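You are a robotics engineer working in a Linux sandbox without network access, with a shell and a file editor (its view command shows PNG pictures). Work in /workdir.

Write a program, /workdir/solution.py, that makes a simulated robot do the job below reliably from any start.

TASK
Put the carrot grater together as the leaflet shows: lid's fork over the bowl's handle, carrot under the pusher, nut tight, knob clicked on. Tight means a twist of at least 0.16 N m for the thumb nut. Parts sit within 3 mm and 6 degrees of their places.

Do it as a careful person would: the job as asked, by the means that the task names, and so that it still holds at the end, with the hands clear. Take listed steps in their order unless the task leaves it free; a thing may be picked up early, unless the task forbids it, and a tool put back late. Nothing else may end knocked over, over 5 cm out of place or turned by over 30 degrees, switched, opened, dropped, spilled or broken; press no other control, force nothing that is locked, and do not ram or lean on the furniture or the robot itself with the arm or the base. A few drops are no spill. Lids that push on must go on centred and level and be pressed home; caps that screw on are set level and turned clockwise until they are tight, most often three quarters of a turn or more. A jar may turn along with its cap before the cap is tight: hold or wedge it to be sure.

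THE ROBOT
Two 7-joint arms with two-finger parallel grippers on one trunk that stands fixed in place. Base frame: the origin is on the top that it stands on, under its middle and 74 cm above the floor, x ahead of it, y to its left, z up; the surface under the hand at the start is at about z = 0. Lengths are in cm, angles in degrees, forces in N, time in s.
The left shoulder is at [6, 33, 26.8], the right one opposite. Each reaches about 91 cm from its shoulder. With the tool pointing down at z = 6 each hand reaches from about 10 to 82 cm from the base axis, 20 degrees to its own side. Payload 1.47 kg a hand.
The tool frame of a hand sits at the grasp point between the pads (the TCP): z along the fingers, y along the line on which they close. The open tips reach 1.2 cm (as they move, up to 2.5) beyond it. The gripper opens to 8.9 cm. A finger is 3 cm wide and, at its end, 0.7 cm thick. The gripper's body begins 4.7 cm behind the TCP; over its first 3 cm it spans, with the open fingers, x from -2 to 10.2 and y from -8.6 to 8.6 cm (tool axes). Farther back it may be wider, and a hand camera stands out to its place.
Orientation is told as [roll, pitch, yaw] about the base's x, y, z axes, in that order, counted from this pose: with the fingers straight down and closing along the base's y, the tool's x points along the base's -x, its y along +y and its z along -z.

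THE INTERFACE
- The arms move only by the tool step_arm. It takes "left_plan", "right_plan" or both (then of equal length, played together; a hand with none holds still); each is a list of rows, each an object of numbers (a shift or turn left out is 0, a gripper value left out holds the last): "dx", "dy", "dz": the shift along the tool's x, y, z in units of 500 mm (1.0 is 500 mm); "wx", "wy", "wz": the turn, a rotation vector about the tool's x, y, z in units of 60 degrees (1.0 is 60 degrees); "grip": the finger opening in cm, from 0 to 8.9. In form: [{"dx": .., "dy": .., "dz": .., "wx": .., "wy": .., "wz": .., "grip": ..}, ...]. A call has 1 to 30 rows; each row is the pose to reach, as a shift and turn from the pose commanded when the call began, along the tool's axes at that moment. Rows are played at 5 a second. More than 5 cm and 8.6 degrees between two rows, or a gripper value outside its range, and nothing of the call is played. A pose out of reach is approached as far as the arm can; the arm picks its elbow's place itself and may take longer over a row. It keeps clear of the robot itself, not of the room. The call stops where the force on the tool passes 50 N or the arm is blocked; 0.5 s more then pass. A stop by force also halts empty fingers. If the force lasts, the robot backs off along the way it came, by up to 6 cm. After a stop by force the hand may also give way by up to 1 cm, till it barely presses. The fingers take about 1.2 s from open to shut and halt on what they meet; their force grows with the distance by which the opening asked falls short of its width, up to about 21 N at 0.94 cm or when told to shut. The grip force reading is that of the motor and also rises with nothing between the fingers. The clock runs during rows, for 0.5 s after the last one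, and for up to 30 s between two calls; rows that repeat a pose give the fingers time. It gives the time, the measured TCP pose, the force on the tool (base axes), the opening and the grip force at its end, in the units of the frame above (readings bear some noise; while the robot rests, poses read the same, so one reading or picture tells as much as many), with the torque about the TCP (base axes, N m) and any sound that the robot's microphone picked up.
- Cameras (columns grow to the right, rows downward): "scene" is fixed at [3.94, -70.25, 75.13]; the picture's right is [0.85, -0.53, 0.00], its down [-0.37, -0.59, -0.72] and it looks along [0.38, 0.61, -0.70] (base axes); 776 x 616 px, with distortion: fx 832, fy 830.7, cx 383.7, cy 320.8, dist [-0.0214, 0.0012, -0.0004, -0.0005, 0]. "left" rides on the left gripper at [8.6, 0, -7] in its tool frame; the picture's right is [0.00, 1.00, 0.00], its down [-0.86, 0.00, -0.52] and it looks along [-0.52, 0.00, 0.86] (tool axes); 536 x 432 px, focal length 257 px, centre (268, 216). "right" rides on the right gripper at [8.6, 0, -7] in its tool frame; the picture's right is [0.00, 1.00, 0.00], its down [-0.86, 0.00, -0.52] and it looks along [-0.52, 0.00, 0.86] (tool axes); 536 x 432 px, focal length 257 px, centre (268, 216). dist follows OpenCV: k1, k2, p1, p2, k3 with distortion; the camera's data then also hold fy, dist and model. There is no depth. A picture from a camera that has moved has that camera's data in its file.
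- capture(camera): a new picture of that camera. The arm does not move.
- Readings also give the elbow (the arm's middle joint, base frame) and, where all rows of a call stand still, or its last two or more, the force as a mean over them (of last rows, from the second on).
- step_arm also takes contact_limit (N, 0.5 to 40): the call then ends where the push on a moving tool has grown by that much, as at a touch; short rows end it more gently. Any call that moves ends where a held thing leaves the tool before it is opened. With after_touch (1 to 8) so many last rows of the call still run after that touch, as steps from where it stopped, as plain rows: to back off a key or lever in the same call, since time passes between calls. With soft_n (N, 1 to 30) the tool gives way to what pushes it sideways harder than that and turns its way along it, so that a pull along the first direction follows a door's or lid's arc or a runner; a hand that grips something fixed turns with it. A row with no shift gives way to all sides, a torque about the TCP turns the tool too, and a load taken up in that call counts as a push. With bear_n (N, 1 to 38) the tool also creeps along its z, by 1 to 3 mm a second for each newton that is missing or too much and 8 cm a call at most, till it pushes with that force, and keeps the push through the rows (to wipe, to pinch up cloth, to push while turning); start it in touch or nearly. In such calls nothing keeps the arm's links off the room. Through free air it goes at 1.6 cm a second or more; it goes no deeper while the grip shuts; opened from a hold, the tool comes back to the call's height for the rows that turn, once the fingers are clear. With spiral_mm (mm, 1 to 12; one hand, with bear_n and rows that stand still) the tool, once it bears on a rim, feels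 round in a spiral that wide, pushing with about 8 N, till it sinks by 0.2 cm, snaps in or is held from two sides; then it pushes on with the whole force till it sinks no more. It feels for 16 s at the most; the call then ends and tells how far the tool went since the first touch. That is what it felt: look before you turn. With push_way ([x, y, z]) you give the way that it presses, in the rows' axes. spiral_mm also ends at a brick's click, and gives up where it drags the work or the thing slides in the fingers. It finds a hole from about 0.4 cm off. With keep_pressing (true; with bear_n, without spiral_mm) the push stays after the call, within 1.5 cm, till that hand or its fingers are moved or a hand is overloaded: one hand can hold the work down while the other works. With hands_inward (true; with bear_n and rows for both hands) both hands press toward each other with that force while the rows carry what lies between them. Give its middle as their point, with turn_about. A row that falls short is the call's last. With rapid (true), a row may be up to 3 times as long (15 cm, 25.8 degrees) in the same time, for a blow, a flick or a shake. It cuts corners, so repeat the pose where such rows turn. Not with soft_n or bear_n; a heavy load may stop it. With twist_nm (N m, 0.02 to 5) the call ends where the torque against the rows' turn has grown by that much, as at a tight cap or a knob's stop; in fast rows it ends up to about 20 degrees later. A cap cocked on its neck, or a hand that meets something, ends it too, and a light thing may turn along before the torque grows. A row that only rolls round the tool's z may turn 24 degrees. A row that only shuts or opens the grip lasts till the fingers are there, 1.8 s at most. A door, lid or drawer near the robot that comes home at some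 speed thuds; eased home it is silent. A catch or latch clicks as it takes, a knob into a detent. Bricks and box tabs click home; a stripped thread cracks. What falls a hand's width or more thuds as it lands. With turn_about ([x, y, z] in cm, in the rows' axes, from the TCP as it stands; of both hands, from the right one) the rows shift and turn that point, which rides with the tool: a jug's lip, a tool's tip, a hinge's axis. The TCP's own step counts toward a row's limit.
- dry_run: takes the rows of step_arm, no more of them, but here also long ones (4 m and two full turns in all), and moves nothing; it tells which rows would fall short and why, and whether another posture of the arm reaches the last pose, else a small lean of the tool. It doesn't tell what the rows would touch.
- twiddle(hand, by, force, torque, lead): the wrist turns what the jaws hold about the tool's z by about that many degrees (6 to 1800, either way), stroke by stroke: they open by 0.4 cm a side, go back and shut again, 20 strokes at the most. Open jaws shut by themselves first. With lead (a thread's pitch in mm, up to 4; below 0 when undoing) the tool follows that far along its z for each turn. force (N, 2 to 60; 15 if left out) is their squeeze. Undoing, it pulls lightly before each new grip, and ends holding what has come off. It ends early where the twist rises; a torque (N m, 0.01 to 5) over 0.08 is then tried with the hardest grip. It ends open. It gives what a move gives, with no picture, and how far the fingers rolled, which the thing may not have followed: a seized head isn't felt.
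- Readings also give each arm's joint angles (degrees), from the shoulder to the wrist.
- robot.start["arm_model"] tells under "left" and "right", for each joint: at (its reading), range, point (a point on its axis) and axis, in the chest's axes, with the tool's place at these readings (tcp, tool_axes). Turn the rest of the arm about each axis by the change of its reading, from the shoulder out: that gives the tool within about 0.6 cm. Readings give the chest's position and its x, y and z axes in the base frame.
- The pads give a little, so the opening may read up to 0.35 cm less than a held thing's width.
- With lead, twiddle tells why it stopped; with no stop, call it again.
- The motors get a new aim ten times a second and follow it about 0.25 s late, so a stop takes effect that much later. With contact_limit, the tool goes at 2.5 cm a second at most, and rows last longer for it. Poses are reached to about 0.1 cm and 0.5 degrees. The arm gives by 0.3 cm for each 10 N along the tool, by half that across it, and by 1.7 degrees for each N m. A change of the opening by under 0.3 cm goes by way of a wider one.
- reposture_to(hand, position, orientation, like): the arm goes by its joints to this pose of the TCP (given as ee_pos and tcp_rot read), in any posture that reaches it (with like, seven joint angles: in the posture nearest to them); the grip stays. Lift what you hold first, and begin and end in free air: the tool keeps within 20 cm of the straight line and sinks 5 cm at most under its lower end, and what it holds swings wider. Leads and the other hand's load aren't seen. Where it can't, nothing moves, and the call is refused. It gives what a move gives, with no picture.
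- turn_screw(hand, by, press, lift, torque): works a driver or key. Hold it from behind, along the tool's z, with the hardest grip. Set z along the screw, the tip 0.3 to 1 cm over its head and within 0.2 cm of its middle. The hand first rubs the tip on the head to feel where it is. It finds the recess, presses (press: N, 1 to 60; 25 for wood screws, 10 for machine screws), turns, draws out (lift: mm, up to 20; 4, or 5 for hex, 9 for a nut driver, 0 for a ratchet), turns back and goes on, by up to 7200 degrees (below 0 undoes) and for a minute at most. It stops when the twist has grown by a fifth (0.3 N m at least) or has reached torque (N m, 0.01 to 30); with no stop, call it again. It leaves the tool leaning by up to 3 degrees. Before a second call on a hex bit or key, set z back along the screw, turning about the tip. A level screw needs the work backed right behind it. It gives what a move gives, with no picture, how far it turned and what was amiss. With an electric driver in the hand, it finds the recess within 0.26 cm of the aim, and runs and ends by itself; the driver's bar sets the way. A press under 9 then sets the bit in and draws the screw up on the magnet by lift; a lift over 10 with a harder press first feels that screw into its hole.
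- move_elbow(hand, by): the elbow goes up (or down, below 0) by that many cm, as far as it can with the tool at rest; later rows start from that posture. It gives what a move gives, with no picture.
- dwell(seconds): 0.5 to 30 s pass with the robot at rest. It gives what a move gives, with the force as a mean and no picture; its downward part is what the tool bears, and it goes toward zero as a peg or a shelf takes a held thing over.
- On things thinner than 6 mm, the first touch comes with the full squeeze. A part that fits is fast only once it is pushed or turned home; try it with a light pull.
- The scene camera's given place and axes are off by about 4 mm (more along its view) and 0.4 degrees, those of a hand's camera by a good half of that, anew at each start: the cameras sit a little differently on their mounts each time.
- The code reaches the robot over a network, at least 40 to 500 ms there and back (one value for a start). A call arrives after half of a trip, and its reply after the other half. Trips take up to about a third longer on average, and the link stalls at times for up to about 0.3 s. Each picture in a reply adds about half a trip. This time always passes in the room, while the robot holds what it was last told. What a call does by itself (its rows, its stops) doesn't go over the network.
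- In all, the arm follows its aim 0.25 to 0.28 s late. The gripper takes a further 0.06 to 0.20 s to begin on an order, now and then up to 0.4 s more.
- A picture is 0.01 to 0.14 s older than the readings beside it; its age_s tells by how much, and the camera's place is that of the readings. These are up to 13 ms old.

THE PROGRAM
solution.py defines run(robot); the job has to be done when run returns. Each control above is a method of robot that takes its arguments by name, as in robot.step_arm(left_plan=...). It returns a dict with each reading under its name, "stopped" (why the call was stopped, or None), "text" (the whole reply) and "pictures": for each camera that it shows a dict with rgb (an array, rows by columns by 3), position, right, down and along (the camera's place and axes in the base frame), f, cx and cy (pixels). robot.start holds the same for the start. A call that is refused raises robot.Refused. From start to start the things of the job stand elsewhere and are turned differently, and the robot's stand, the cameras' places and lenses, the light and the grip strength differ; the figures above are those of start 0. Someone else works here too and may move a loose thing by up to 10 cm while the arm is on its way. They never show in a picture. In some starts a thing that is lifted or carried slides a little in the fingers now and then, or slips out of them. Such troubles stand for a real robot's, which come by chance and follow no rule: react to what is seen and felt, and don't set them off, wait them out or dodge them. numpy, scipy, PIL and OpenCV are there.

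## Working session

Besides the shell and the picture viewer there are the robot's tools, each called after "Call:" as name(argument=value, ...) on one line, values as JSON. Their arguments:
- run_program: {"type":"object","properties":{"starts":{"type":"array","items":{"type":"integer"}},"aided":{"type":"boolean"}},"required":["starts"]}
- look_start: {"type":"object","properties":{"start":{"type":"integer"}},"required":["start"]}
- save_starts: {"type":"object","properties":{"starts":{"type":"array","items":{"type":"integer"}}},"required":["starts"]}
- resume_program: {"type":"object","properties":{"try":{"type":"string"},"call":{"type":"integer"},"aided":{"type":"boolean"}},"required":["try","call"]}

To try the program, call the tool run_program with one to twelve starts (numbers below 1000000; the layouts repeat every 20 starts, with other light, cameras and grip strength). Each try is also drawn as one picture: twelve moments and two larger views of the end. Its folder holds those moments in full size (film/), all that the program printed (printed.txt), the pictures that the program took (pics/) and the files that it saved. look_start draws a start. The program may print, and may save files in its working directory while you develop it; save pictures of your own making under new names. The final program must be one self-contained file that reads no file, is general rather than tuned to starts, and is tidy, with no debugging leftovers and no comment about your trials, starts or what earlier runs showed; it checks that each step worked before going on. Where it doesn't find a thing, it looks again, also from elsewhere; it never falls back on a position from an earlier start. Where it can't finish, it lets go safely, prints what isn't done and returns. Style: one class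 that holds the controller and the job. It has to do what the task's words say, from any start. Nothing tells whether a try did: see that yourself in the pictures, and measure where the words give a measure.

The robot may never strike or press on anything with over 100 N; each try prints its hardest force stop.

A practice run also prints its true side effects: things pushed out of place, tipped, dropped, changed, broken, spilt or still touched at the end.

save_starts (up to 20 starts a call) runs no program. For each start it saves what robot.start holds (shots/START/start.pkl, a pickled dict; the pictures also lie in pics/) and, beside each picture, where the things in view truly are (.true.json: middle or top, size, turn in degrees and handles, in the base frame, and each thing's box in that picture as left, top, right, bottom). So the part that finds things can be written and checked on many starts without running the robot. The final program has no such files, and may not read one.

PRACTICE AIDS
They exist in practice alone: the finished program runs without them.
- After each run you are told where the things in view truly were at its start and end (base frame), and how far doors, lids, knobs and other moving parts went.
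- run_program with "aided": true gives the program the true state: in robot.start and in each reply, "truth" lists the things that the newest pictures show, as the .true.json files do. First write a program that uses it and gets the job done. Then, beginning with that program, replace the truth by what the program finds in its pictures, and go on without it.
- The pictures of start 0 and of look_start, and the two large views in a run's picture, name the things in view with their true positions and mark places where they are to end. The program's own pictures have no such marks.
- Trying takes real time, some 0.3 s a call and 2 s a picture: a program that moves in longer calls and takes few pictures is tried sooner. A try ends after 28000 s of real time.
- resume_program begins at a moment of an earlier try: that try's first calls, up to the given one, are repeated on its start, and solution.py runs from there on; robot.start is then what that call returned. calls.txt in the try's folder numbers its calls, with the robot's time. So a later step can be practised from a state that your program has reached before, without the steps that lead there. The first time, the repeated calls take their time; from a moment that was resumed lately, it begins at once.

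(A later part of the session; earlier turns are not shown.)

Call:
run_program(starts=[0], aided=true)

```text
start 0: the program ran to its end; ended at 66 s after 49 calls; force stops 0; side effects: none; picture: runs/004_start0/film.png
truly, at the start (base frame, cm): drive spindle middle [52.2, 33.5, 8.7], turned 103.0 degrees; grating disc middle [41.7, -26.9, 1.8], turned -39.0 degrees; grater lid middle [25.4, 27.6, 3.7], turned 84.0 degrees; carrot piece middle [17.2, -26.6, 1.3], turned 88.0 degrees; food pusher middle [24.1, 3.8, 3.2], turned -155.0 degrees; crank arm middle [22.9, -9.0, 2.3], turned 55.0 degrees; thumb nut middle [50.5, -2.7, 1.7], turned 158.0 degrees; crank knob middle [25.2, -30.8, 1.5], turned 59.0 degrees; grater bowl middle [39.2, 1.6, 4.3], turned -90.0 degrees; grater board middle [37.2, 3.0, 1.9], turned -90.0 degrees; leaflet middle [64.2, 3.0, 13.3], turned -90.0 degrees
truly, at the end (base frame, cm): drive spindle middle [52.2, 33.5, 8.7], turned 103.0 degrees; grating disc middle [41.7, -26.9, 1.8], turned -39.0 degrees; crank arm middle [22.9, -9.0, 2.3], turned 55.0 degrees; thumb nut middle [50.5, -2.7, 1.7], turned 158.0 degrees; crank knob middle [25.2, -30.8, 1.5], turned 59.0 degrees; leaflet middle [64.2, 3.0, 13.3], turned -90.0 degrees; grater bowl middle [39.2, 1.6, 4.3], turned -90.0 degrees; grater board middle [37.2, 3.0, 1.9], turned -90.0 degrees
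4.  ] -> [22.09, -8.89, 24.14] [0.3, -8.6, -0.1] F [0.2, 0.8, 0.7] T [0.03, 0.06, 0.01] g 8.9 None t 35.5 []
go right [ 25.07 -30.8   24.  ] -> [25.36, -30.68, 24.21] [0.1, -4.0, 0.4] F [1.3, 0.3, 0.0] T [0.02, -0.02, 0.01] g 8.9 None t 37.6 []
go right [ 25.07 -30.8    8.2 ] -> [24.81, -31.19, 12.32] [-0.6, -3.8, -0.2] F [-0.4, -0.3, -0.2] T [0.03, -0.04, 0.02] g 8.9 None t 39.9 []
go right [ 35 -30  25] -> [34.74, -29.94, 24.49] [0.1, 0.1, 0.1] F [0.4, 0.0, 1.0] T [-0.01, 0.01, -0.03] g 8.9 None t 41.4 []
go left [40.68 43.61 31.67] -> [40.68, 43.61, 31.67] [0.0, 0.0, 0.0] F [0.4, 0.2, 0.3] T [0.01, 0.04, 0.0] g 8.9 None t 42.2 []
go left [29.14 27.6  24.  ] -> [28.82, 27.55, 23.83] [0.5, 31.3, 0.2] F [-0.4, 1.0, -0.5] T [0.0, -0.02, -0.01] g 8.9 None t 43.8 []
go left [29.14 27.6  14.56] -> [29.42, 27.54, 14.91] [-0.6, 31.1, -0.3] F [0.0, 0.5, 0.0] T [-0.01, 0.04, 0.04] g 8.9 None t 45.7 []
go left [29.42 27.54 24.  ] -> [29.18, 27.57, 24.0] [-0.6, 30.9, -0.3] F [1.0, -0.2, 0.1] T [0.01, 0.02, 0.01] g 8.9 None t 47.1 []
go left [21.83 27.6  24.  ] -> [22.77, 27.7, 23.87] [-0.1, -0.5, 0.0] F [0.3, -0.7, 0.0] T [0.02, 0.02, 0.01] g 8.9 None t 48.6 []
go left [21.83 27.6  14.61] -> [22.78, 27.69, 23.88] [0.0, -0.4, 0.0] F [-0.5, -0.4, 0.6] T [-0.01, 0.01, -0.05] g 8.9 None t 49.4 []
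go left [22.78 27.69 24.  ] -> [22.78, 27.67, 23.95] [0.0, -0.4, 0.0] F [-0.5, 0.1, -0.5] T [-0.01, 0.0, 0.0] g 8.9 None t 50.4 []
go left [22.36  5.87 24.  ] -> [22.64, 5.79, 23.75] [-0.3, -13.5, -50.1] F [-0.2, 0.9, -0.6] T [0.0, 0.0, -0.02] g 8.9 None t 52.3 []
go left [22.36  5.87 10.99] -> [22.48, 5.95, 11.36] [0.0, -13.9, -49.8] F [-0.1, 0.5, -1.0] T [-0.03, 0.02, -0.02] g 8.9 None t 54.6 []
go left [22.48  5.95 24.  ] -> [22.41, 5.72, 23.82] [0.0, -14.0, -49.8] F [1.1, -0.3, -0.7] T [-0.03, 0.0, 0.02] g 8.9 None t 55.9 []
go left [44.06 33.5  24.  ] -> [44.23, 33.58, 24.31] [0.2, -29.2, -0.2] F [-0.6, 0.8, 0.3] T [0.01, 0.01, 0.02] g 8.9 None t 58.9 []
go left [44.06 33.5  17.71] -> [43.81, 33.53, 17.47] [0.0, -28.6, 0.3] F [0.3, -1.0, -0.1] T [0.0, 0.0, -0.01] g 8.9 None t 61.4 []
go left [43.81 33.53 24.  ] -> [43.68, 33.63, 24.05] [0.0, -28.6, 0.3] F [-0.3, -0.7, -0.7] T [0.0, 0.0, 0.0] g 8.9 None t 62.5 []
go left [51.66 33.5  24.  ] -> [51.83, 33.44, 24.04] [-0.2, 1.2, -0.1] F [-0.2, -0.3, 0.0] T [0.03, 0.01, 0.04] g 8.9 None t 63.9 []
go left [51.66 33.5  22.41] -> [51.59, 33.58, 22.38] [0.2, 1.1, 0.0] F [0.2, -0.5, -0.5] T [0.01, -0.02, 0.03] g 8.9 None t 65.5 []
```

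```bash
cd /workdir; cut -c1-110 runs/004_start0/printed.txt | head -24; cat > dev/mont.py <<'E'
import cv2,numpy as np,sys
def mont(files,out,cols=3,scale=1.0,crop=None):
    L=[]
    for f in files:
        im=cv2.imread(f) if isinstance(f,str) else f
        if crop: im=im[crop[1]:crop[3],crop[0]:crop[2]]
        im=cv2.resize(im,None,fx=scale,fy=scale,interpolation=cv2.INTER_CUBIC)
        if isinstance(f,str): cv2.putText(im,f.split('/')[-1][:-4],(4,14),0,.5,(0,255,255),1)
        L.append(im)
    h=max(i.shape[0] for i in L); w=max(i.shape[1] for i in L)
    L=[cv2.copyMakeBorder(i,0,h-i.shape[0],0,w-i.shape[1],0) for i in L]
    while len(L)%cols: L.append(np.zeros_like(L[0]))
    cv2.imwrite(out,np.vstack([np.hstack(L[i:i+cols]) for i in range(0,len(L),cols)]))
if __name__=='__main__':
    d,cols,scale,crop=sys.argv[1],int(sys.argv[2]),float(sys.argv[3]),sys.argv[4]
    mont([f'{d}/{n}.png' for n in sys.argv[5:]],'/workdir/dev/t1.png',cols,scale,None if crop=='-' else [int(v) for v in crop.split(',')])
E
python3 dev/mont.py runs/004_start0 4 1.5 118,66,418,366 bowl90 bowl50 disc90 disc40 arm90 arm40 knob40 lid90 lid40 push40 spin40 spin60
```

```text
go right [38.94 -4.28 29.56] -> [38.94, -4.3, 29.56] [0.0, 0.0, 0.0] F [-0.4, 0.7, -0.4] T [-0.02, 0.0, 0.01] 
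go right [42.94  3.   24.  ] -> [42.87, 3.17, 23.88] [0.0, 31.2, 0.0] F [-0.7, -1.4, -0.2] T [-0.03, -0.01, 0.
go right [42.94  3.   16.56] -> [42.91, 2.92, 16.72] [0.0, 31.2, 0.0] F [-0.8, -0.1, -0.4] T [0.01, 0.01, -0.0
go right [42.91  2.92 24.  ] -> [42.8, 2.57, 23.89] [0.0, 31.0, -0.1] F [-0.1, -0.7, 0.8] T [0.01, 0.03, 0.04]
go right [36.43 -1.79 24.  ] -> [36.75, -1.59, 24.14] [0.2, -13.9, 60.2] F [-0.8, 0.2, -0.6] T [0.02, 0.02, 0.
go right [36.43 -1.79 15.81] -> [36.24, -1.65, 15.72] [0.3, -13.8, 60.0] F [0.3, -1.0, -0.6] T [-0.01, -0.03, 
go right [36.24 -1.65 24.  ] -> [36.28, -1.62, 24.12] [-0.2, -13.8, 60.1] F [-0.4, -1.3, 0.2] T [0.0, 0.01, -0
go right [ 45.44 -26.9   24.  ] -> [45.28, -26.75, 23.88] [0.1, 31.6, -0.2] F [0.4, 0.1, -0.3] T [-0.02, -0.01
go right [ 45.44 -26.9    8.56] -> [45.68, -27.25, 8.72] [0.0, 30.9, -0.1] F [0.0, -0.9, -0.1] T [0.0, -0.02, 
go right [ 45.68 -27.25  24.  ] -> [45.96, -26.94, 24.28] [0.0, 30.7, -0.1] F [0.0, -1.1, 0.0] T [0.02, 0.0, 0
go right [ 39.29 -26.9   24.  ] -> [39.05, -27.29, 23.72] [-0.3, -23.7, 0.2] F [1.4, -0.6, 0.0] T [0.03, -0.02
go right [ 39.29 -26.9    8.25] -> [39.26, -26.68, 8.41] [0.1, -23.6, 0.1] F [-0.9, -0.2, 0.0] T [0.0, 0.0, -0
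go right [ 39.26 -26.68  24.  ] -> [39.27, -26.43, 23.81] [0.2, -23.8, 0.1] F [-0.3, -0.3, -0.2] T [0.03, 0.01
go right [26.64 -9.   24.  ] -> [26.59, -9.47, 23.98] [-0.3, 31.1, 0.0] F [-2.1, -0.5, 0.1] T [-0.04, -0.04, 0
go right [26.64 -9.    5.56] -> [26.51, -8.74, 5.43] [0.2, 31.2, -0.3] F [-1.0, 0.5, 0.4] T [0.03, -0.04, 0.04
go right [26.51 -8.74 24.  ] -> [26.56, -8.85, 24.11] [0.3, 31.0, -0.3] F [-0.4, 0.1, 0.3] T [-0.02, -0.02, 0.
go right [22.19 -9.   24.  ] -> [22.03, -8.96, 23.94] [0.0, -8.8, 0.0] F [-1.2, 0.1, 0.3] T [-0.03, -0.05, 0.0
go right [22.19 -9.    8.66] -> [22.22, -9.12, 8.66] [0.1, -8.6, 0.0] F [-0.6, 0.4, 0.0] T [-0.03, 0.01, 0.02]
go right [22.22 -9.12 24.  ] -> [22.09, -8.89, 24.14] [0.3, -8.6, -0.1] F [0.2, 0.8, 0.7] T [0.03, 0.06, 0.01]
go right [ 25.07 -30.8   24.  ] -> [25.36, -30.68, 24.21] [0.1, -4.0, 0.4] F [1.3, 0.3, 0.0] T [0.02, -0.02, 0
go right [ 25.07 -30.8    8.2 ] -> [24.81, -31.19, 12.32] [-0.6, -3.8, -0.2] F [-0.4, -0.3, -0.2] T [0.03, -0.
go right [ 35 -30  25] -> [34.74, -29.94, 24.49] [0.1, 0.1, 0.1] F [0.4, 0.0, 1.0] T [-0.01, 0.01, -0.03] g 8.
go left [40.68 43.61 31.67] -> [40.68, 43.61, 31.67] [0.0, 0.0, 0.0] F [0.4, 0.2, 0.3] T [0.01, 0.04, 0.0] g 8
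go left [29.14 27.6  24.  ] -> [28.82, 27.55, 23.83] [0.5, 31.3, 0.2] F [-0.4, 1.0, -0.5] T [0.0, -0.02, -0.01
```

View /workdir/dev/t1.png

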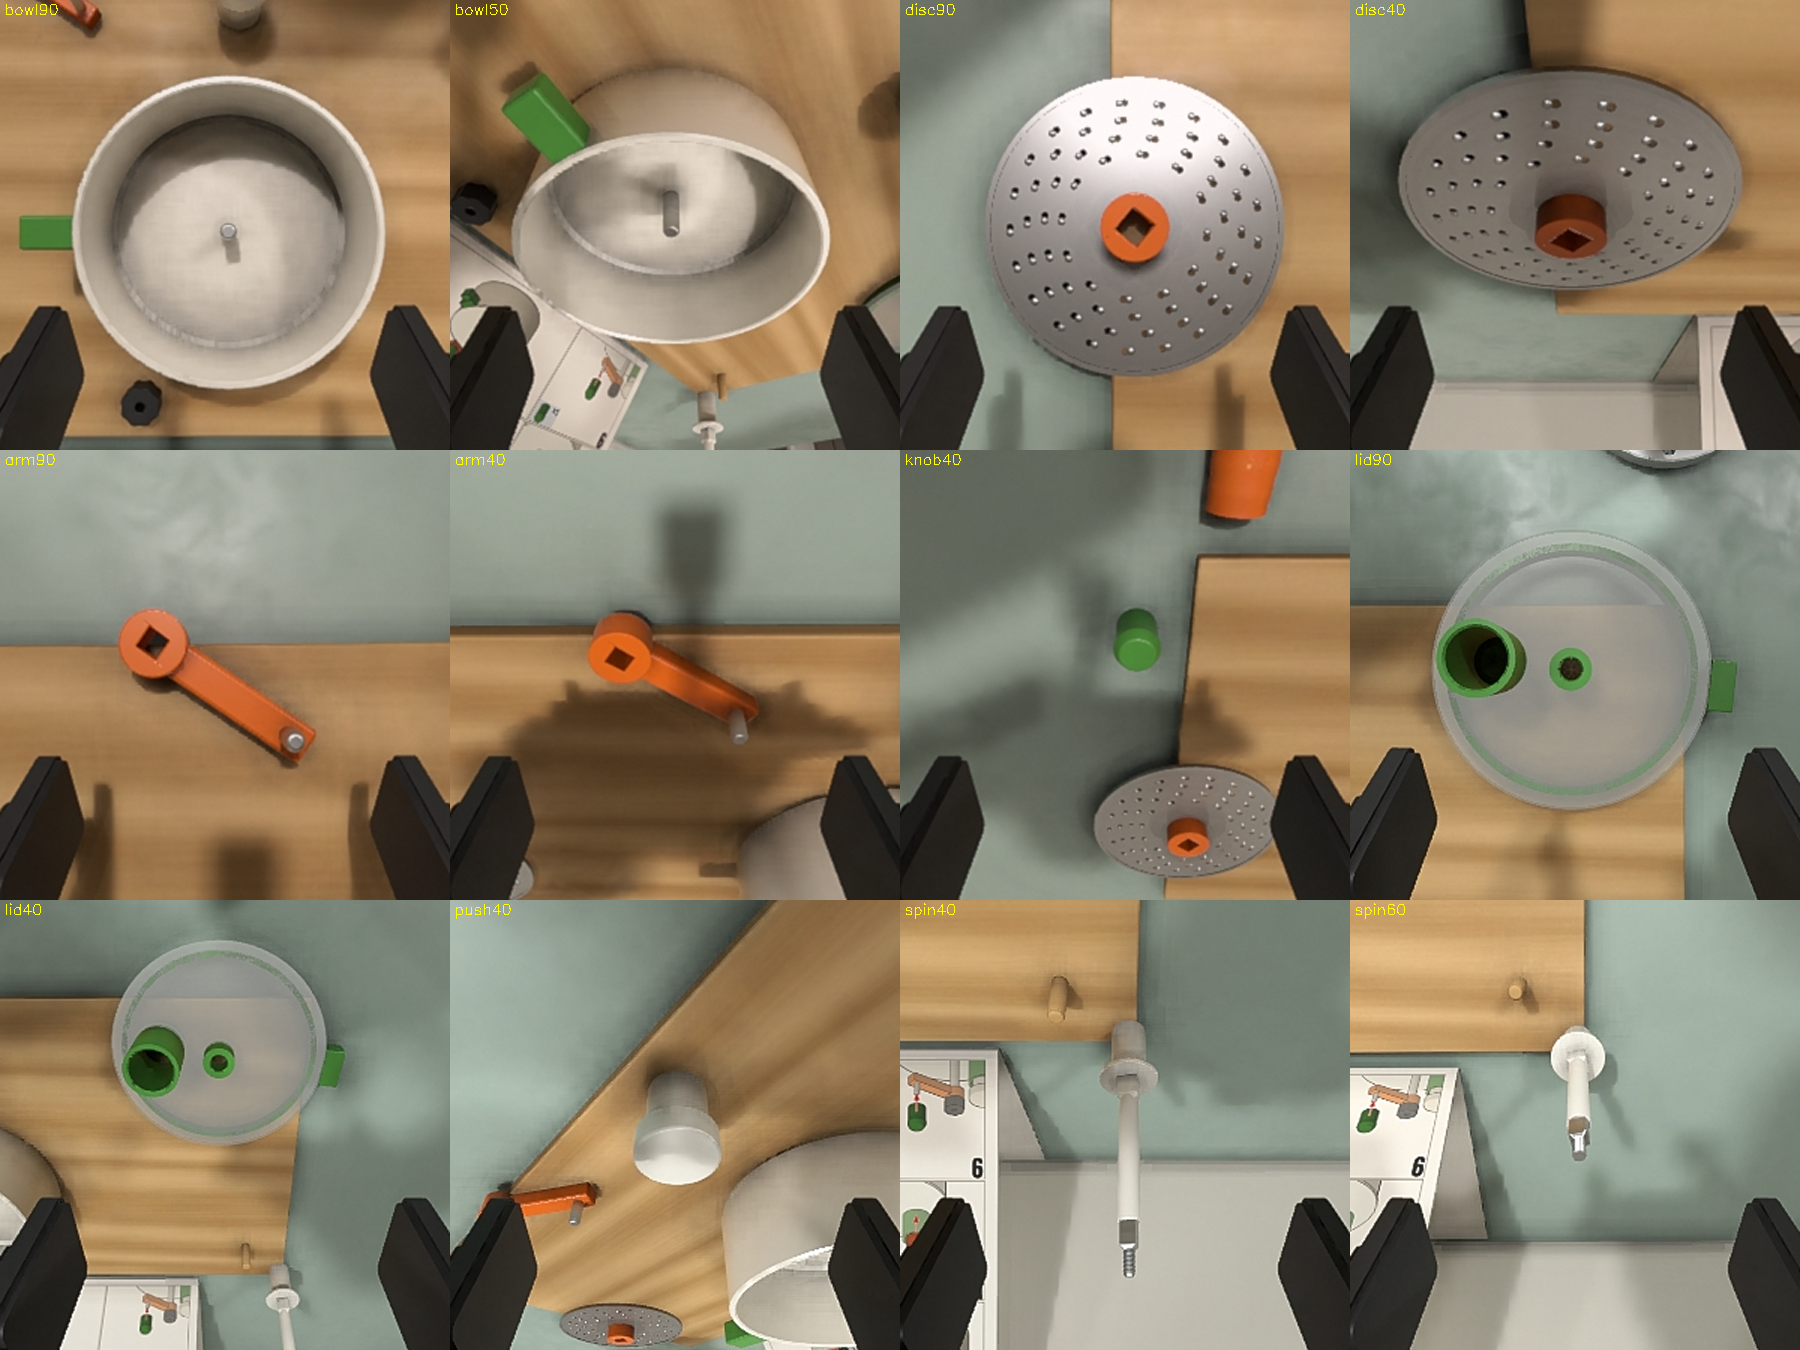

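```bash
cd /workdir; cat > dev/base.py <<'E'
import numpy as np, cv2, pickle, json
from scipy.spatial.transform import Rotation as Rot
R0 = np.diag([-1., 1., -1.])
def rpy(r): return Rot.from_euler('xyz', r, degrees=True).as_matrix() @ R0
def rv(v): return Rot.from_rotvec(v, degrees=True).as_matrix()
class B:
    def __init__(s, robot):
        s.r = robot; s.last = robot.start; s.n = 0; s.verbose = True
        s.cmd = {h: s.pose(h) for h in ('left', 'right')}
    def pose(s, h): return np.array(s.last[h + '_ee_pos']), rpy(s.last[h + '_tcp_rot'])
    def note(s, out, tag=''):
        if 'left_ee_pos' in out: s.last = out
        return out
    def rows(s, h, p, R, grip=None, step=4.5, astep=8., hold=0):
        p0, Ra = s.cmd[h]
        d = Ra.T @ (np.array(p, float) - p0); w = Rot.from_matrix(Ra.T @ R).as_rotvec(degrees=True)
        n = max(1, int(np.ceil(max(np.linalg.norm(d) / step, np.linalg.norm(w) / astep))))
        rows = []
        for i in list(range(1, n + 1)) + [n] * hold:
            f = i / n
            row = dict(zip(('dx', 'dy', 'dz', 'wx', 'wy', 'wz'), map(float, np.r_[d * f / 50, w * f / 60])))
            if grip is not None: row['grip'] = grip
            rows.append(row)
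        return rows, d, w
    def go(s, h, p, R=None, grip=None, step=4.5, astep=8., hold=0, **kw):
        p0, Ra = s.cmd[h]; p = np.array(p, float)
        R = Ra if R is None else R
        rows, d, w = s.rows(h, p, R, grip, step, astep, hold)
        if len(rows) > 30:
            s.go(h, p0 + Ra @ d * .5, Ra @ rv(w * .5), grip, step, astep, 0, **kw)
            return s.go(h, p, R, grip, step, astep, hold, **kw)
        out = s.note(s.r.step_arm(**{h + '_plan': rows}, **kw))
        q, Q = s.pose(h)
        s.cmd[h] = (p, R)
        e = Rot.from_matrix(Q @ R.T).as_rotvec(degrees=True)
        if out['stopped'] or np.linalg.norm(q - p) > 1 or np.linalg.norm(e) > 3: s.cmd[h] = (q, Q)
        extra = [l for l in out['text'].split('\n') if not l.startswith(('time', 'left', 'right', 'chest'))]
        if s.verbose: print('go', h, np.round(p, 2), 'err', np.round(q - p, 2), np.round(e, 1), 'F', out[h + '_wrist_force'], 'T', out[h + '_torque'], 'g', out[h + '_grip_width'], out['stopped'], 't', out['time'], extra or '')
        return out
    def exact(s, h, p, R=None, n=3, tol=.03):
        p = np.array(p, float); R = s.cmd[h][1] if R is None else R
        for i in range(n):
            q, Q = s.pose(h); c, C = s.cmd[h]
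            e = Rot.from_matrix(Q @ R.T).as_rotvec(degrees=True)
            print('   exact', np.round(q - p, 2), np.round(e, 2))
            if np.linalg.norm(q - p) < tol and np.linalg.norm(e) < .2: break
            v, s.verbose = s.verbose, False
            s.go(h, c + p - q, R @ Q.T @ C, hold=2)
            s.verbose = v
        q, Q = s.pose(h); print('   exact end', np.round(q - p, 2), np.round(Rot.from_matrix(Q @ R.T).as_rotvec(degrees=True), 2))
    def grip(s, h, g):
        out = s.note(s.r.step_arm(**{h + '_plan': [{'grip': g}]}))
        print('grip', h, g, out[h + '_grip_width'], out[h + '_gripper_force'], 'F', out[h + '_wrist_force'], 't', out['time'], out['stopped'])
        return out
    def shot(s, cam, name):
        out = s.r.capture(camera=cam)
        p = dict(out['pictures'][cam]); p['truth'] = out.get('truth')
        p['read'] = {k: v for k, v in s.last.items() if k not in ('pictures', 'text', 'truth', 'arm_model')}
        pickle.dump(p, open(name + '.pkl', 'wb'))
        cv2.imwrite(name + '.png', p['rgb'][:, :, ::-1])
        return out
def cam_pose(eye, at, up=None):
    """tool pose such that the hand camera is at eye looking at 'at'; picture's down along 'up' hint"""
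    a = np.array(at, float) - eye; a /= np.linalg.norm(a)
    dn = np.array(up, float); dn = dn - a * (dn @ a); dn /= np.linalg.norm(dn)
    rt = np.cross(dn, a)
    C = np.array([[0, 1, 0], [-.8556, 0, -.5176], [-.5176, 0, .8556]]).T
    R = np.c_[rt, dn, a] @ C.T
    u, _, v = np.linalg.svd(R); R = u @ v
    return np.array(eye) - R @ np.array([8.6, 0, -7]), R
def look(at, az, el, dist):
    at = np.array(at, float)
    hd = np.array([np.cos(np.radians(az)), np.sin(np.radians(az)), 0])
    eye = at - hd * dist * np.cos(np.radians(el)) + np.array([0, 0, dist * np.sin(np.radians(el))])
    return cam_pose(eye, at, hd * np.sin(np.radians(el)) + np.array([0, 0, np.cos(np.radians(el))]))
E
cat dev/base.py > solution.py; cat >> solution.py <<'E'
def run(robot):
    b = B(robot)
    T = {t['name']: t for t in robot.start['truth']}
    b.go('right', [35, -30, 30], rpy([0, 0, 0]))
    R = rpy([0, 0, 13])
    b.go('left', [52.2, 33.5, 24], R, grip=4, hold=2)
    b.exact('left', [52.2, 33.5, 24], R, n=4, tol=.01)
    b.go('left', [52.2, 33.5, 13], R, hold=2)
    b.exact('left', [52.2, 33.5, 13], R, n=4, tol=.01)
    b.grip('left', 0)
    b.go('left', [52.2, 33.5, 24], R, hold=2)
    b.shot('left', 'own')
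    R = rpy([0, 0, -90])
    b.go('left', [38, 5, 36], R, hold=2)
    b.exact('left', [38, 5, 36], R)
    p, Rr = look([38, 5, 29], 90, 0, 15)
    b.go('right', p + [0, -10, 0], Rr); b.go('right', p, Rr, hold=3)
    b.shot('right', 'side0')
    R = rpy([0, 0, -45]); b.go('left', [38, 5, 36], R, hold=3)
    b.shot('right', 'side1')
    R = rpy([0, 0, 0]); b.go('left', [38, 5, 36], R, hold=3)
    b.shot('right', 'side2')
    R = rpy([-80, 0, 0]); b.go('left', [38, 15, 36], R); b.go('left', [38, 15, 31], R, hold=3)
    b.shot('right', 'under')
    R = rpy([0, 0, 0]); b.go('left', [38, 15, 36], R)
    b.go('right', p + [0, -15, 0], Rr)
    R = rpy([0, 0, -90])
    b.go('left', [39.2, 3, 22], R, hold=2)
    b.exact('left', [39.2, 3, 18], R)
    b.shot('left', 'above')
    b.go('left', b.cmd['left'][0] - [0, 0, 6], step=.4, contact_limit=5)
    out = b.shot('left', 'in'); print([t for t in out['truth'] if 'spindle' in t['name']])
    b.grip('left', 4)
    b.go('left', b.cmd['left'][0] + [0, 0, 12])
    out = b.shot('left', 'after'); print([t for t in out['truth'] if 'spindle' in t['name']])
E
```

```text
(no output)
```

Call:
run_program(starts=[0], aided=true)

```text
start 0: the program ran to its end; ended at 55 s after 40 calls; force stops 0; side effects: none; picture: runs/005_start0/film.png
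truly, at the start (base frame, cm): drive spindle middle [52.2, 33.5, 8.7], turned 103.0 degrees; grating disc middle [41.7, -26.9, 1.8], turned -39.0 degrees; grater lid middle [25.4, 27.6, 3.7], turned 84.0 degrees; carrot piece middle [17.2, -26.6, 1.3], turned 88.0 degrees; food pusher middle [24.1, 3.8, 3.2], turned -155.0 degrees; crank arm middle [22.9, -9.0, 2.3], turned 55.0 degrees; thumb nut middle [50.5, -2.7, 1.7], turned 158.0 degrees; crank knob middle [25.2, -30.8, 1.5], turned 59.0 degrees; grater bowl middle [39.2, 1.6, 4.3], turned -90.0 degrees; grater board middle [37.2, 3.0, 1.9], turned -90.0 degrees; leaflet middle [64.2, 3.0, 13.3], turned -90.0 degrees
truly, at the end (base frame, cm): drive spindle middle [39.2, 3.0, 9.5], turned 0.0 degrees; grating disc middle [41.7, -26.9, 1.8], turned -39.0 degrees; grater lid middle [25.4, 27.6, 3.7], turned 84.0 degrees; carrot piece middle [17.2, -26.6, 1.3], turned 88.0 degrees; food pusher middle [24.1, 3.8, 3.2], turned -155.0 degrees; crank arm middle [22.9, -9.0, 2.3], turned 55.0 degrees; thumb nut middle [50.5, -2.7, 1.7], turned 158.0 degrees; crank knob middle [25.2, -30.8, 1.5], turned 59.0 degrees; grater bowl middle [39.2, 1.6, 4.3], turned -90.0 degrees; grater board middle [37.2, 3.0, 1.9], turned -90.0 degrees; leaflet middle [64.2, 3.0, 13.3], turned -90.0 degrees
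.02 -0.26 -0.03] [ 0.2  0.  -0. ] F [0.2, -0.7, 0.5] T [0.03, 0.0, 0.06] g 1.16 None t 22.3 
   exact [ 0.02 -0.26 -0.03] [ 0.2  0.  -0. ]
   exact [-0.06  0.09  0.03] [-0.1 -0.1  0. ]
   exact [0.04 0.03 0.03] [-0.2 -0.1  0. ]
   exact end [ 0.05  0.   -0.09] [0.1 0.3 0. ]
go right [38.   -9.56 32.74] err [-0.58 -3.21 -0.44] [ -7.8   7.7 -13.8] F [-0.2, 0.1, -0.8] T [-0.03, 0.01, 0.02] g 8.9 None t 29.6 
go right [38.    0.44 32.74] err [-0.61 -9.57 -0.26] [ -6.    6.  -10.8] F [0.5, 0.0, -0.2] T [-0.04, -0.02, -0.01] g 8.9 None t 30.4 
go left [38.  5. 36.] err [0.06 0.06 0.04] [-0.1  0.2 -0.2] F [0.3, 0.0, -0.7] T [0.02, 0.01, -0.01] g 1.16 None t 32.9 
go left [38.  5. 36.] err [ 0.03 -0.02  0.07] [ 0.   0.2 -0.1] F [-0.7, -0.1, -0.5] T [0.01, 0.01, -0.01] g 1.16 None t 35.4 
go left [38. 15. 36.] err [-0.03 -0.06 -0.08] [ 0.1  0.1 -0.1] F [1.1, -0.1, -0.1] T [-0.01, 0.02, -0.02] g 1.16 None t 38.4 
go left [38. 15. 31.] err [-0.08  0.01  0.01] [ 0.2  0.1 -0.1] F [0.4, -0.7, -0.5] T [0.04, 0.0, -0.01] g 1.16 None t 39.9 
go left [38. 15. 36.] err [-0.03  0.   -0.12] [0.2 0.  0. ] F [-0.4, -0.5, -1.3] T [0.03, 0.0, -0.01] g 1.16 None t 42.9 
go right [ 38.   -14.56  32.74] err [-0.66  5.32 -0.16] [ -5.9   5.9 -10.8] F [-0.5, 0.5, 0.4] T [-0.01, 0.0, 0.0] g 8.9 None t 43.6 
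go left [39.2  3.  22. ] err [-0.13 -0.11 -0.04] [ 0.  -0.1 -0. ] F [-0.2, -0.2, -0.4] T [0.02, 0.0, 0.02] g 1.16 None t 47.0 
   exact [-0.13 -0.11  3.96] [ 0.  -0.1 -0. ]
   exact [0.09 0.03 0.04] [ 0.  -0.1  0.1]
   exact [-0.06 -0.02  0.04] [ 0.  -0.1  0.1]
   exact end [0.01 0.1  0.  ] [ 0.3  0.3 -0.4]
go left [39.3   3.1  11.96] err [0.   0.04 5.12] [ 0.3 -0.  -0.2] F [-0.3, -0.7, 0.2] T [0.01, 0.01, 0.01] g 1.16 stopped in row 4 (left hand): the force on the tool changed by as much as was asked; the commanded pose now lies on the row's line, as far along as the tool got t 52.1 ["stopped in row 4 (left hand): the force on the tool changed by as much as was asked; the commanded pose now lies on the row's line, as far along as the tool got"]
[{'name': 'drive spindle', 'centre': [39.3, 3.2, 12.7], 'size': [3.6, 3.6, 15.4], 'yaw': 0.0, 'tilt': 1, 'foot_top_z': [5.0, 20.4]}]
grip left 4 4.02 0.1 F [0.5, -0.2, 0.5] t 53.6 None
go left [39.3   3.14 29.08] err [-0.02 -0.12  0.06] [-0.2 -0.2  0.2] F [-0.6, 0.4, -0.3] T [-0.02, 0.0, 0.01] g 4.02 None t 55.0 
[{'name': 'drive spindle', 'centre': [39.2, 3.0, 9.5], 'size': [3.6, 3.6, 15.4], 'yaw': 0.0, 'tilt': 0, 'foot_top_z': [1.8, 17.2]}]
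```

```bash
cd /workdir; cat runs/005_start0/printed.txt | head -32 | cut -c1-170; python3 dev/mont.py runs/005_start0 3 1.2 - own side0 side1 side2 under above
```

```text
go right [ 35. -30.  30.] err [-0.29  0.06  0.18] [0. 0. 0.] F [-0.4, 0.7, -0.4] T [0.0, 0.02, 0.01] g 8.9 None t 2.6 
go left [52.2 33.5 24. ] err [-0.13  0.2  -0.15] [-0.   0.1  0.1] F [-0.3, 0.2, 0.1] T [0.01, -0.03, -0.06] g 4.0 None t 4.5 
   exact [-0.13  0.2  -0.15] [-0.02  0.1   0.1 ]
   exact [ 0.05 -0.06  0.08] [-0.02  0.1   0.1 ]
   exact [ 0.06 -0.04 -0.02] [ 0.   0.  -0.3]
   exact [ 0.01 -0.1   0.09] [0.  0.  0.2]
   exact end [-0.03  0.01 -0.03] [0.  0.  0.2]
go left [52.2 33.5 13. ] err [-0.03  0.26  0.01] [ 0.1 -0.1 -0.2] F [-0.1, -0.7, 0.6] T [0.01, 0.01, -0.04] g 4.0 None t 10.8 
   exact [-0.03  0.26  0.01] [ 0.12 -0.08 -0.2 ]
   exact [-0.01 -0.12 -0.02] [ 0.12 -0.07  0.3 ]
   exact [ 0.04 -0.06  0.  ] [-0.34  0.13 -0.2 ]
   exact [-0.04  0.   -0.02] [ 0.12 -0.07  0.3 ]
   exact end [ 0.04 -0.05 -0.01] [ 0.02 -0.1  -0.2 ]
grip left 0 1.16 20.4 F [0.1, 0.1, -0.5] t 17.0 None
go left [52.2 33.5 24. ] err [0.33 0.25 0.14] [ 0.  -0.1 -0.2] F [0.1, 0.6, -0.8] T [0.01, 0.03, 0.01] g 1.16 None t 18.6 
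go left [38.  5. 36.] err [ 0.02 -0.26 -0.03] [ 0.2  0.  -0. ] F [0.2, -0.7, 0.5] T [0.03, 0.0, 0.06] g 1.16 None t 22.3 
   exact [ 0.02 -0.26 -0.03] [ 0.2  0.  -0. ]
   exact [-0.06  0.09  0.03] [-0.1 -0.1  0. ]
   exact [0.04 0.03 0.03] [-0.2 -0.1  0. ]
   exact end [ 0.05  0.   -0.09] [0.1 0.3 0. ]
go right [38.   -9.56 32.74] err [-0.58 -3.21 -0.44] [ -7.8   7.7 -13.8] F [-0.2, 0.1, -0.8] T [-0.03, 0.01, 0.02] g 8.9 None t 29.6 
go right [38.    0.44 32.74] err [-0.61 -9.57 -0.26] [ -6.    6.  -10.8] F [0.5, 0.0, -0.2] T [-0.04, -0.02, -0.01] g 8.9 None t 30.4 
go left [38.  5. 36.] err [0.06 0.06 0.04] [-0.1  0.2 -0.2] F [0.3, 0.0, -0.7] T [0.02, 0.01, -0.01] g 1.16 None t 32.9 
go left [38.  5. 36.] err [ 0.03 -0.02  0.07] [ 0.   0.2 -0.1] F [-0.7, -0.1, -0.5] T [0.01, 0.01, -0.01] g 1.16 None t 35.4 
go left [38. 15. 36.] err [-0.03 -0.06 -0.08] [ 0.1  0.1 -0.1] F [1.1, -0.1, -0.1] T [-0.01, 0.02, -0.02] g 1.16 None t 38.4 
go left [38. 15. 31.] err [-0.08  0.01  0.01] [ 0.2  0.1 -0.1] F [0.4, -0.7, -0.5] T [0.04, 0.0, -0.01] g 1.16 None t 39.9 
go left [38. 15. 36.] err [-0.03  0.   -0.12] [0.2 0.  0. ] F [-0.4, -0.5, -1.3] T [0.03, 0.0, -0.01] g 1.16 None t 42.9 
go right [ 38.   -14.56  32.74] err [-0.66  5.32 -0.16] [ -5.9   5.9 -10.8] F [-0.5, 0.5, 0.4] T [-0.01, 0.0, 0.0] g 8.9 None t 43.6 
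go left [39.2  3.  22. ] err [-0.13 -0.11 -0.04] [ 0.  -0.1 -0. ] F [-0.2, -0.2, -0.4] T [0.02, 0.0, 0.02] g 1.16 None t 47.0 
   exact [-0.13 -0.11  3.96] [ 0.  -0.1 -0. ]
   exact [0.09 0.03 0.04] [ 0.  -0.1  0.1]
   exact [-0.06 -0.02  0.04] [ 0.  -0.1  0.1]
```

View /workdir/dev/t1.png

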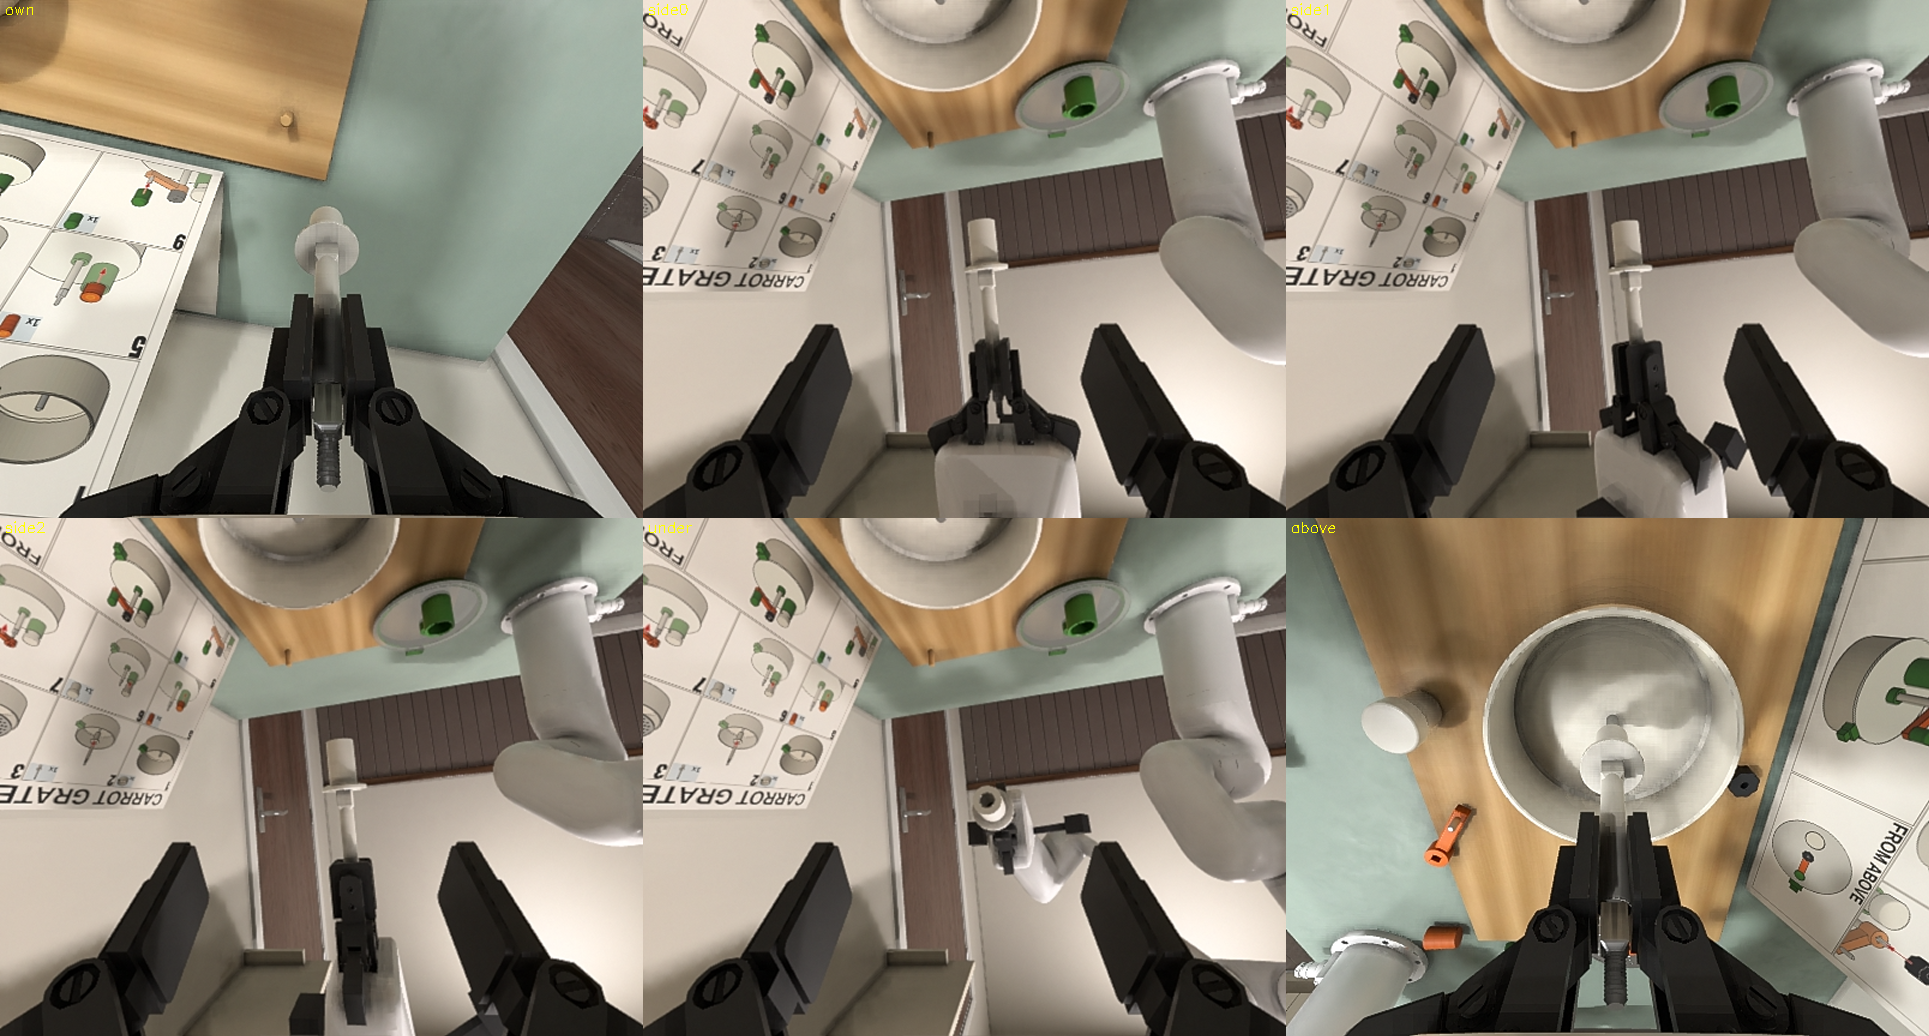

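```bash
cd /workdir; cat dev/base.py > solution.py; cat >> solution.py <<'E'
def run(robot):
    b = B(robot)
    def tr(name, cam='scene'):
        out = robot.capture(camera=cam)
        r = [t for t in out['truth'] if name in t['name']]
        print('   TRUE', r); return r[0] if r else None
    print(robot.dry_run(right_plan=b.rows('right', [38, -20, 33], b.cmd['right'][1])[0]))
    print(b.last['right_joint angles'], b.last['left_joint angles'])
    b.go('left', [40, 30, 30], rpy([0, 0, 0]), grip=8.9)
    out = b.note(robot.reposture_to(hand='right', position=[41.7, -26.9, 20], orientation=[0, 0, 0])); print(out['text'])
    b.cmd['right'] = b.pose('right')
    # spindle views
    for i, (az, el, z, d) in enumerate([(45, 20, 15, 14), (90, 25, 10, 19), (0, 90, 17, 12)]):
        p, R = look([39.2, 3, z], az, el, d)
        b.go('right', [p[0], p[1], 28], R); b.go('right', p, R, hold=3); b.shot('right', f'sp{i}')
        b.go('right', [p[0], p[1], 28], R)
    R = rpy([0, 0, -39])
    b.go('right', [41.7, -26.9, 15], R, grip=6)
    b.go('right', [41.7, -26.9, 6], R, hold=2)
    b.exact('right', [41.7, -26.9, 4.], R)
    b.shot('right', 'disc_open')
    b.grip('right', 0)
    b.shot('right', 'disc_held0')
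    b.go('right', [41.7, -26.9, 22], R)
    R = rpy([0, 0, 0])
    b.go('right', [39.2, 3, 22], R, hold=2)
    b.shot('right', 'disc_held')
    t = tr('disc', 'right')
    b.exact('right', [39.2, 3, 21], R)
    b.shot('right', 'disc_above')
    b.go('right', b.cmd['right'][0] - [0, 0, 14], step=.5, contact_limit=6)
    t = tr('disc', 'right'); b.shot('right', 'disc_in')
E
cat > dev/zoom.py <<'E'
import sys,cv2
from mont import mont
L=[]
for a in sys.argv[3:]:
    f,c=a.split(':'); x0,y0,x1,y1,s=[int(v) for v in c.split(',')]
    im=cv2.resize(cv2.imread(sys.argv[1]+'/'+f+'.png')[y0:y1,x0:x1],None,fx=s,fy=s,interpolation=cv2.INTER_CUBIC); L.append(im)
mont(L,'/workdir/dev/t1.png',int(sys.argv[2]))
E
```

```text
(no output)
```

Call:
resume_program(try="005_start0", call=39, aided=true)

```text
start 0: the program ran to its end; ended at 97 s after 34 calls; force stops 0; side effects: gr disc is still touched; picture: runs/006_start0/film.png
truly, at the start (base frame, cm): drive spindle middle [52.2, 33.5, 8.7], turned 103.0 degrees; grating disc middle [41.7, -26.9, 1.8], turned -39.0 degrees; grater lid middle [25.4, 27.6, 3.7], turned 84.0 degrees; carrot piece middle [17.2, -26.6, 1.3], turned 88.0 degrees; food pusher middle [24.1, 3.8, 3.2], turned -155.0 degrees; crank arm middle [22.9, -9.0, 2.3], turned 55.0 degrees; thumb nut middle [50.5, -2.7, 1.7], turned 158.0 degrees; crank knob middle [25.2, -30.8, 1.5], turned 59.0 degrees; grater bowl middle [39.2, 1.6, 4.3], turned -90.0 degrees; grater board middle [37.2, 3.0, 1.9], turned -90.0 degrees; leaflet middle [64.2, 3.0, 13.3], turned -90.0 degrees
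truly, at the end (base frame, cm): drive spindle middle [39.2, 3.0, 9.5], turned 0.0 degrees; grating disc middle [39.1, 2.9, 15.3], turned -1.0 degrees; grater lid middle [25.4, 27.6, 3.7], turned 84.0 degrees; food pusher middle [24.1, 3.8, 3.2], turned -155.0 degrees; crank knob middle [25.2, -30.8, 1.5], turned 59.0 degrees; grater bowl middle [39.2, 1.6, 4.3], turned -90.0 degrees; grater board middle [37.2, 3.0, 1.9], turned -90.0 degrees; leaflet middle [64.2, 3.0, 13.3], turned -90.0 degrees
 g 8.9 None t 66.1 
go right [39.2  -3.18 28.  ] err [-0.18  0.36 -0.11] [ 0.5  0.1 -3.9] F [0.8, 0.2, -0.2] T [0.03, 0.01, -0.04] g 8.9 None t 68.0 
go right [39.2  -3.18 17.  ] err [-0.27  0.42 10.36] [ 0.4 -0.  -4.1] F [-0.2, -0.6, -0.3] T [0.01, 0.0, -0.01] g 8.9 None t 68.8 
go right [39.2  -3.18 28.  ] err [-0.21  0.37 -0.53] [ 0.4 -0.  -4.1] F [-0.1, -0.4, -0.4] T [0.0, -0.02, 0.02] g 8.9 None t 69.8 
go right [42.94  3.   28.  ] err [-0.24 -0.07  0.12] [-0.3  0.2 -0. ] F [0.2, -0.3, 0.0] T [0.02, 0.01, -0.01] g 8.9 None t 72.9 
go right [42.94  3.   18.56] err [-0.17  0.    0.09] [-0.2  0.1  0.1] F [-0.7, 0.6, 0.0] T [0.01, -0.01, 0.0] g 8.9 None t 74.7 
go right [42.94  3.   28.  ] err [-0.06  0.16  0.1 ] [-0.3  0.1  0.1] F [-0.9, -0.1, -1.0] T [0.04, -0.02, -0.04] g 8.9 None t 76.0 
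go right [ 41.7 -26.9  15. ] err [0.14 0.31 0.22] [-0.1  0.6  0. ] F [0.2, -0.1, -0.8] T [-0.01, -0.03, 0.0] g 6.04 None t 79.0 
go right [ 41.7 -26.9   6. ] err [-0.4   0.19  0.44] [-0.2  0.3 -0.1] F [0.9, 1.0, 0.1] T [0.06, 0.02, 0.01] g 6.04 None t 81.1 
   exact [-0.4   0.19  2.44] [-0.17  0.27 -0.1 ]
   exact [ 0.2  -0.08 -0.06] [ 0.27  0.17 -0.  ]
   exact [ 0.   -0.11 -0.08] [-0.05 -0.22  0.  ]
   exact end [-0.06  0.04 -0.11] [-0.09  0.2   0.  ]
grip right 0 3.01 20.1 F [0.0, 0.4, -0.2] t 86.2 None
go right [ 41.7 -26.9  22. ] err [0.   0.31 0.24] [-0.1  0.2  0. ] F [-0.4, 0.0, -0.7] T [-0.03, 0.02, 0.0] g 3.01 None t 88.1 
go right [39.2  3.  22. ] err [-0.1   0.05  0.28] [-0.   0.2  0.2] F [0.3, 0.0, -1.3] T [0.02, 0.01, -0.01] g 3.01 None t 90.5 
   TRUE [{'name': 'grating disc', 'centre': [39.1, 3.0, 20.0], 'size': [13.9, 13.9, 1.5], 'yaw': 0.0, 'tilt': 0, 'foot_top_z': [19.3, 20.8]}]
   exact [-0.1   0.05  1.28] [-0.   0.2  0.2]
   exact [-0.02 -0.21 -0.16] [ 0.   0.3 -0.3]
   exact [-0.02  0.03 -0.01] [-0.3 -0.2  0.2]
   exact end [-0.03  0.01 -0.05] [ 0.4 -0.  -0.3]
go right [39.34  3.13  6.89] err [-0.25 -0.27 10.61] [ 0.2  0.3 -0.2] F [-0.1, 0.5, 0.5] T [-0.01, -0.02, -0.04] g 3.01 stopped in row 9 (right hand): the force on the tool changed by as much as was asked; the commanded pose now lies on the row's line, as far along as the tool got t 96.8 ["stopped in row 9 (right hand): the force on the tool changed by as much as was asked; the commanded pose now lies on the row's line, as far along as the tool got"]
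   TRUE [{'name': 'grating disc', 'centre': [39.1, 2.9, 15.3], 'size': [13.9, 13.9, 1.5], 'yaw': -1.0, 'tilt': 1, 'foot_top_z': [14.4, 16.3]}]
```

```bash
cd /workdir; head -32 runs/006_start0/printed.txt | cut -c1-420 | grep -v '^left_\|^chest'; python3 dev/mont.py runs/006_start0 4 1.3 100,20,436,420 sp0 sp1 sp2 disc_open disc_held0 disc_held disc_above disc_in
```

```text
{'stopped': None, 'text': 'right hand would fall short: row 1, 2, 3 (row 1: joint 2, 7 at its end (1 is at the shoulder); short by 3.2 cm and 0.0 degrees; another posture of the arm reaches the last pose)', 'right hand would fall short': 'row 1, 2, 3 (row 1: joint 2, 7 at its end (1 is at the shoulder); short by 3.2 cm and 0.0 degrees; another posture of the arm reaches the last pose)', 'truth': [{'name': 'drive spin
[118.0, -115.6, -52.4, 144.9, -72.0, 79.5, -175.5] [-56.1, -51.3, 72.0, 113.7, 48.1, 88.5, 94.2]
go left [40. 30. 30.] err [-0.09 -0.05  0.09] [0.2 0.  0.3] F [-1.1, 1.1, 0.5] T [-0.03, 0.02, -0.04] g 8.87 None t 59.0 
time: 61.0
right_ee_pos: [41.68, -26.91, 20.0]
right_tcp_rot: [0.1, 0.0, 0.1]
right_wrist_force: [-0.6, -0.1, 0.2]
right_torque: [-0.02, 0.01, 0.01]
right_grip_width: 8.9
right_gripper_force: 0.1
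right_joint angles: [100.0, -74.6, -63.5, 134.9, -60.3, 96.6, -119.8]
right_elbow: [15.45, -59.53, 36.67]
go right [37.74  1.54 28.  ] err [ 0.01 -0.11 -0.11] [-0.4 -0.1 -0.1] F [0.2, 0.9, 0.1] T [0.01, 0.05, 0.03] g 8.9 None t 63.2 
go right [37.74  1.54 19.73] err [-0.08 -0.06 -0.1 ] [-0.2 -0.  -0. ] F [0.1, -1.5, 0.3] T [0.01, -0.04, -0.02] g 8.9 None t 64.8 
go right [37.74  1.54 28.  ] err [-0.05 -0.34  0.07] [-0.1 -0.1 -0. ] F [-0.2, 0.2, 0.6] T [0.01, -0.01, 0.01] g 8.9 None t 66.1 
go right [39.2  -3.18 28.  ] err [-0.18  0.36 -0.11] [ 0.5  0.1 -3.9] F [0.8, 0.2, -0.2] T [0.03, 0.01, -0.04] g 8.9 None t 68.0 
go right [39.2  -3.18 17.  ] err [-0.27  0.42 10.36] [ 0.4 -0.  -4.1] F [-0.2, -0.6, -0.3] T [0.01, 0.0, -0.01] g 8.9 None t 68.8 
go right [39.2  -3.18 28.  ] err [-0.21  0.37 -0.53] [ 0.4 -0.  -4.1] F [-0.1, -0.4, -0.4] T [0.0, -0.02, 0.02] g 8.9 None t 69.8 
go right [42.94  3.   28.  ] err [-0.24 -0.07  0.12] [-0.3  0.2 -0. ] F [0.2, -0.3, 0.0] T [0.02, 0.01, -0.01] g 8.9 None t 72.9 
go right [42.94  3.   18.56] err [-0.17  0.    0.09] [-0.2  0.1  0.1] F [-0.7, 0.6, 0.0] T [0.01, -0.01, 0.0] g 8.9 None t 74.7 
go right [42.94  3.   28.  ] err [-0.06  0.16  0.1 ] [-0.3  0.1  0.1] F [-0.9, -0.1, -1.0] T [0.04, -0.02, -0.04] g 8.9 None t 76.0 
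go right [ 41.7 -26.9  15. ] err [0.14 0.31 0.22] [-0.1  0.6  0. ] F [0.2, -0.1, -0.8] T [-0.01, -0.03, 0.0] g 6.04 None t 79.0 
```

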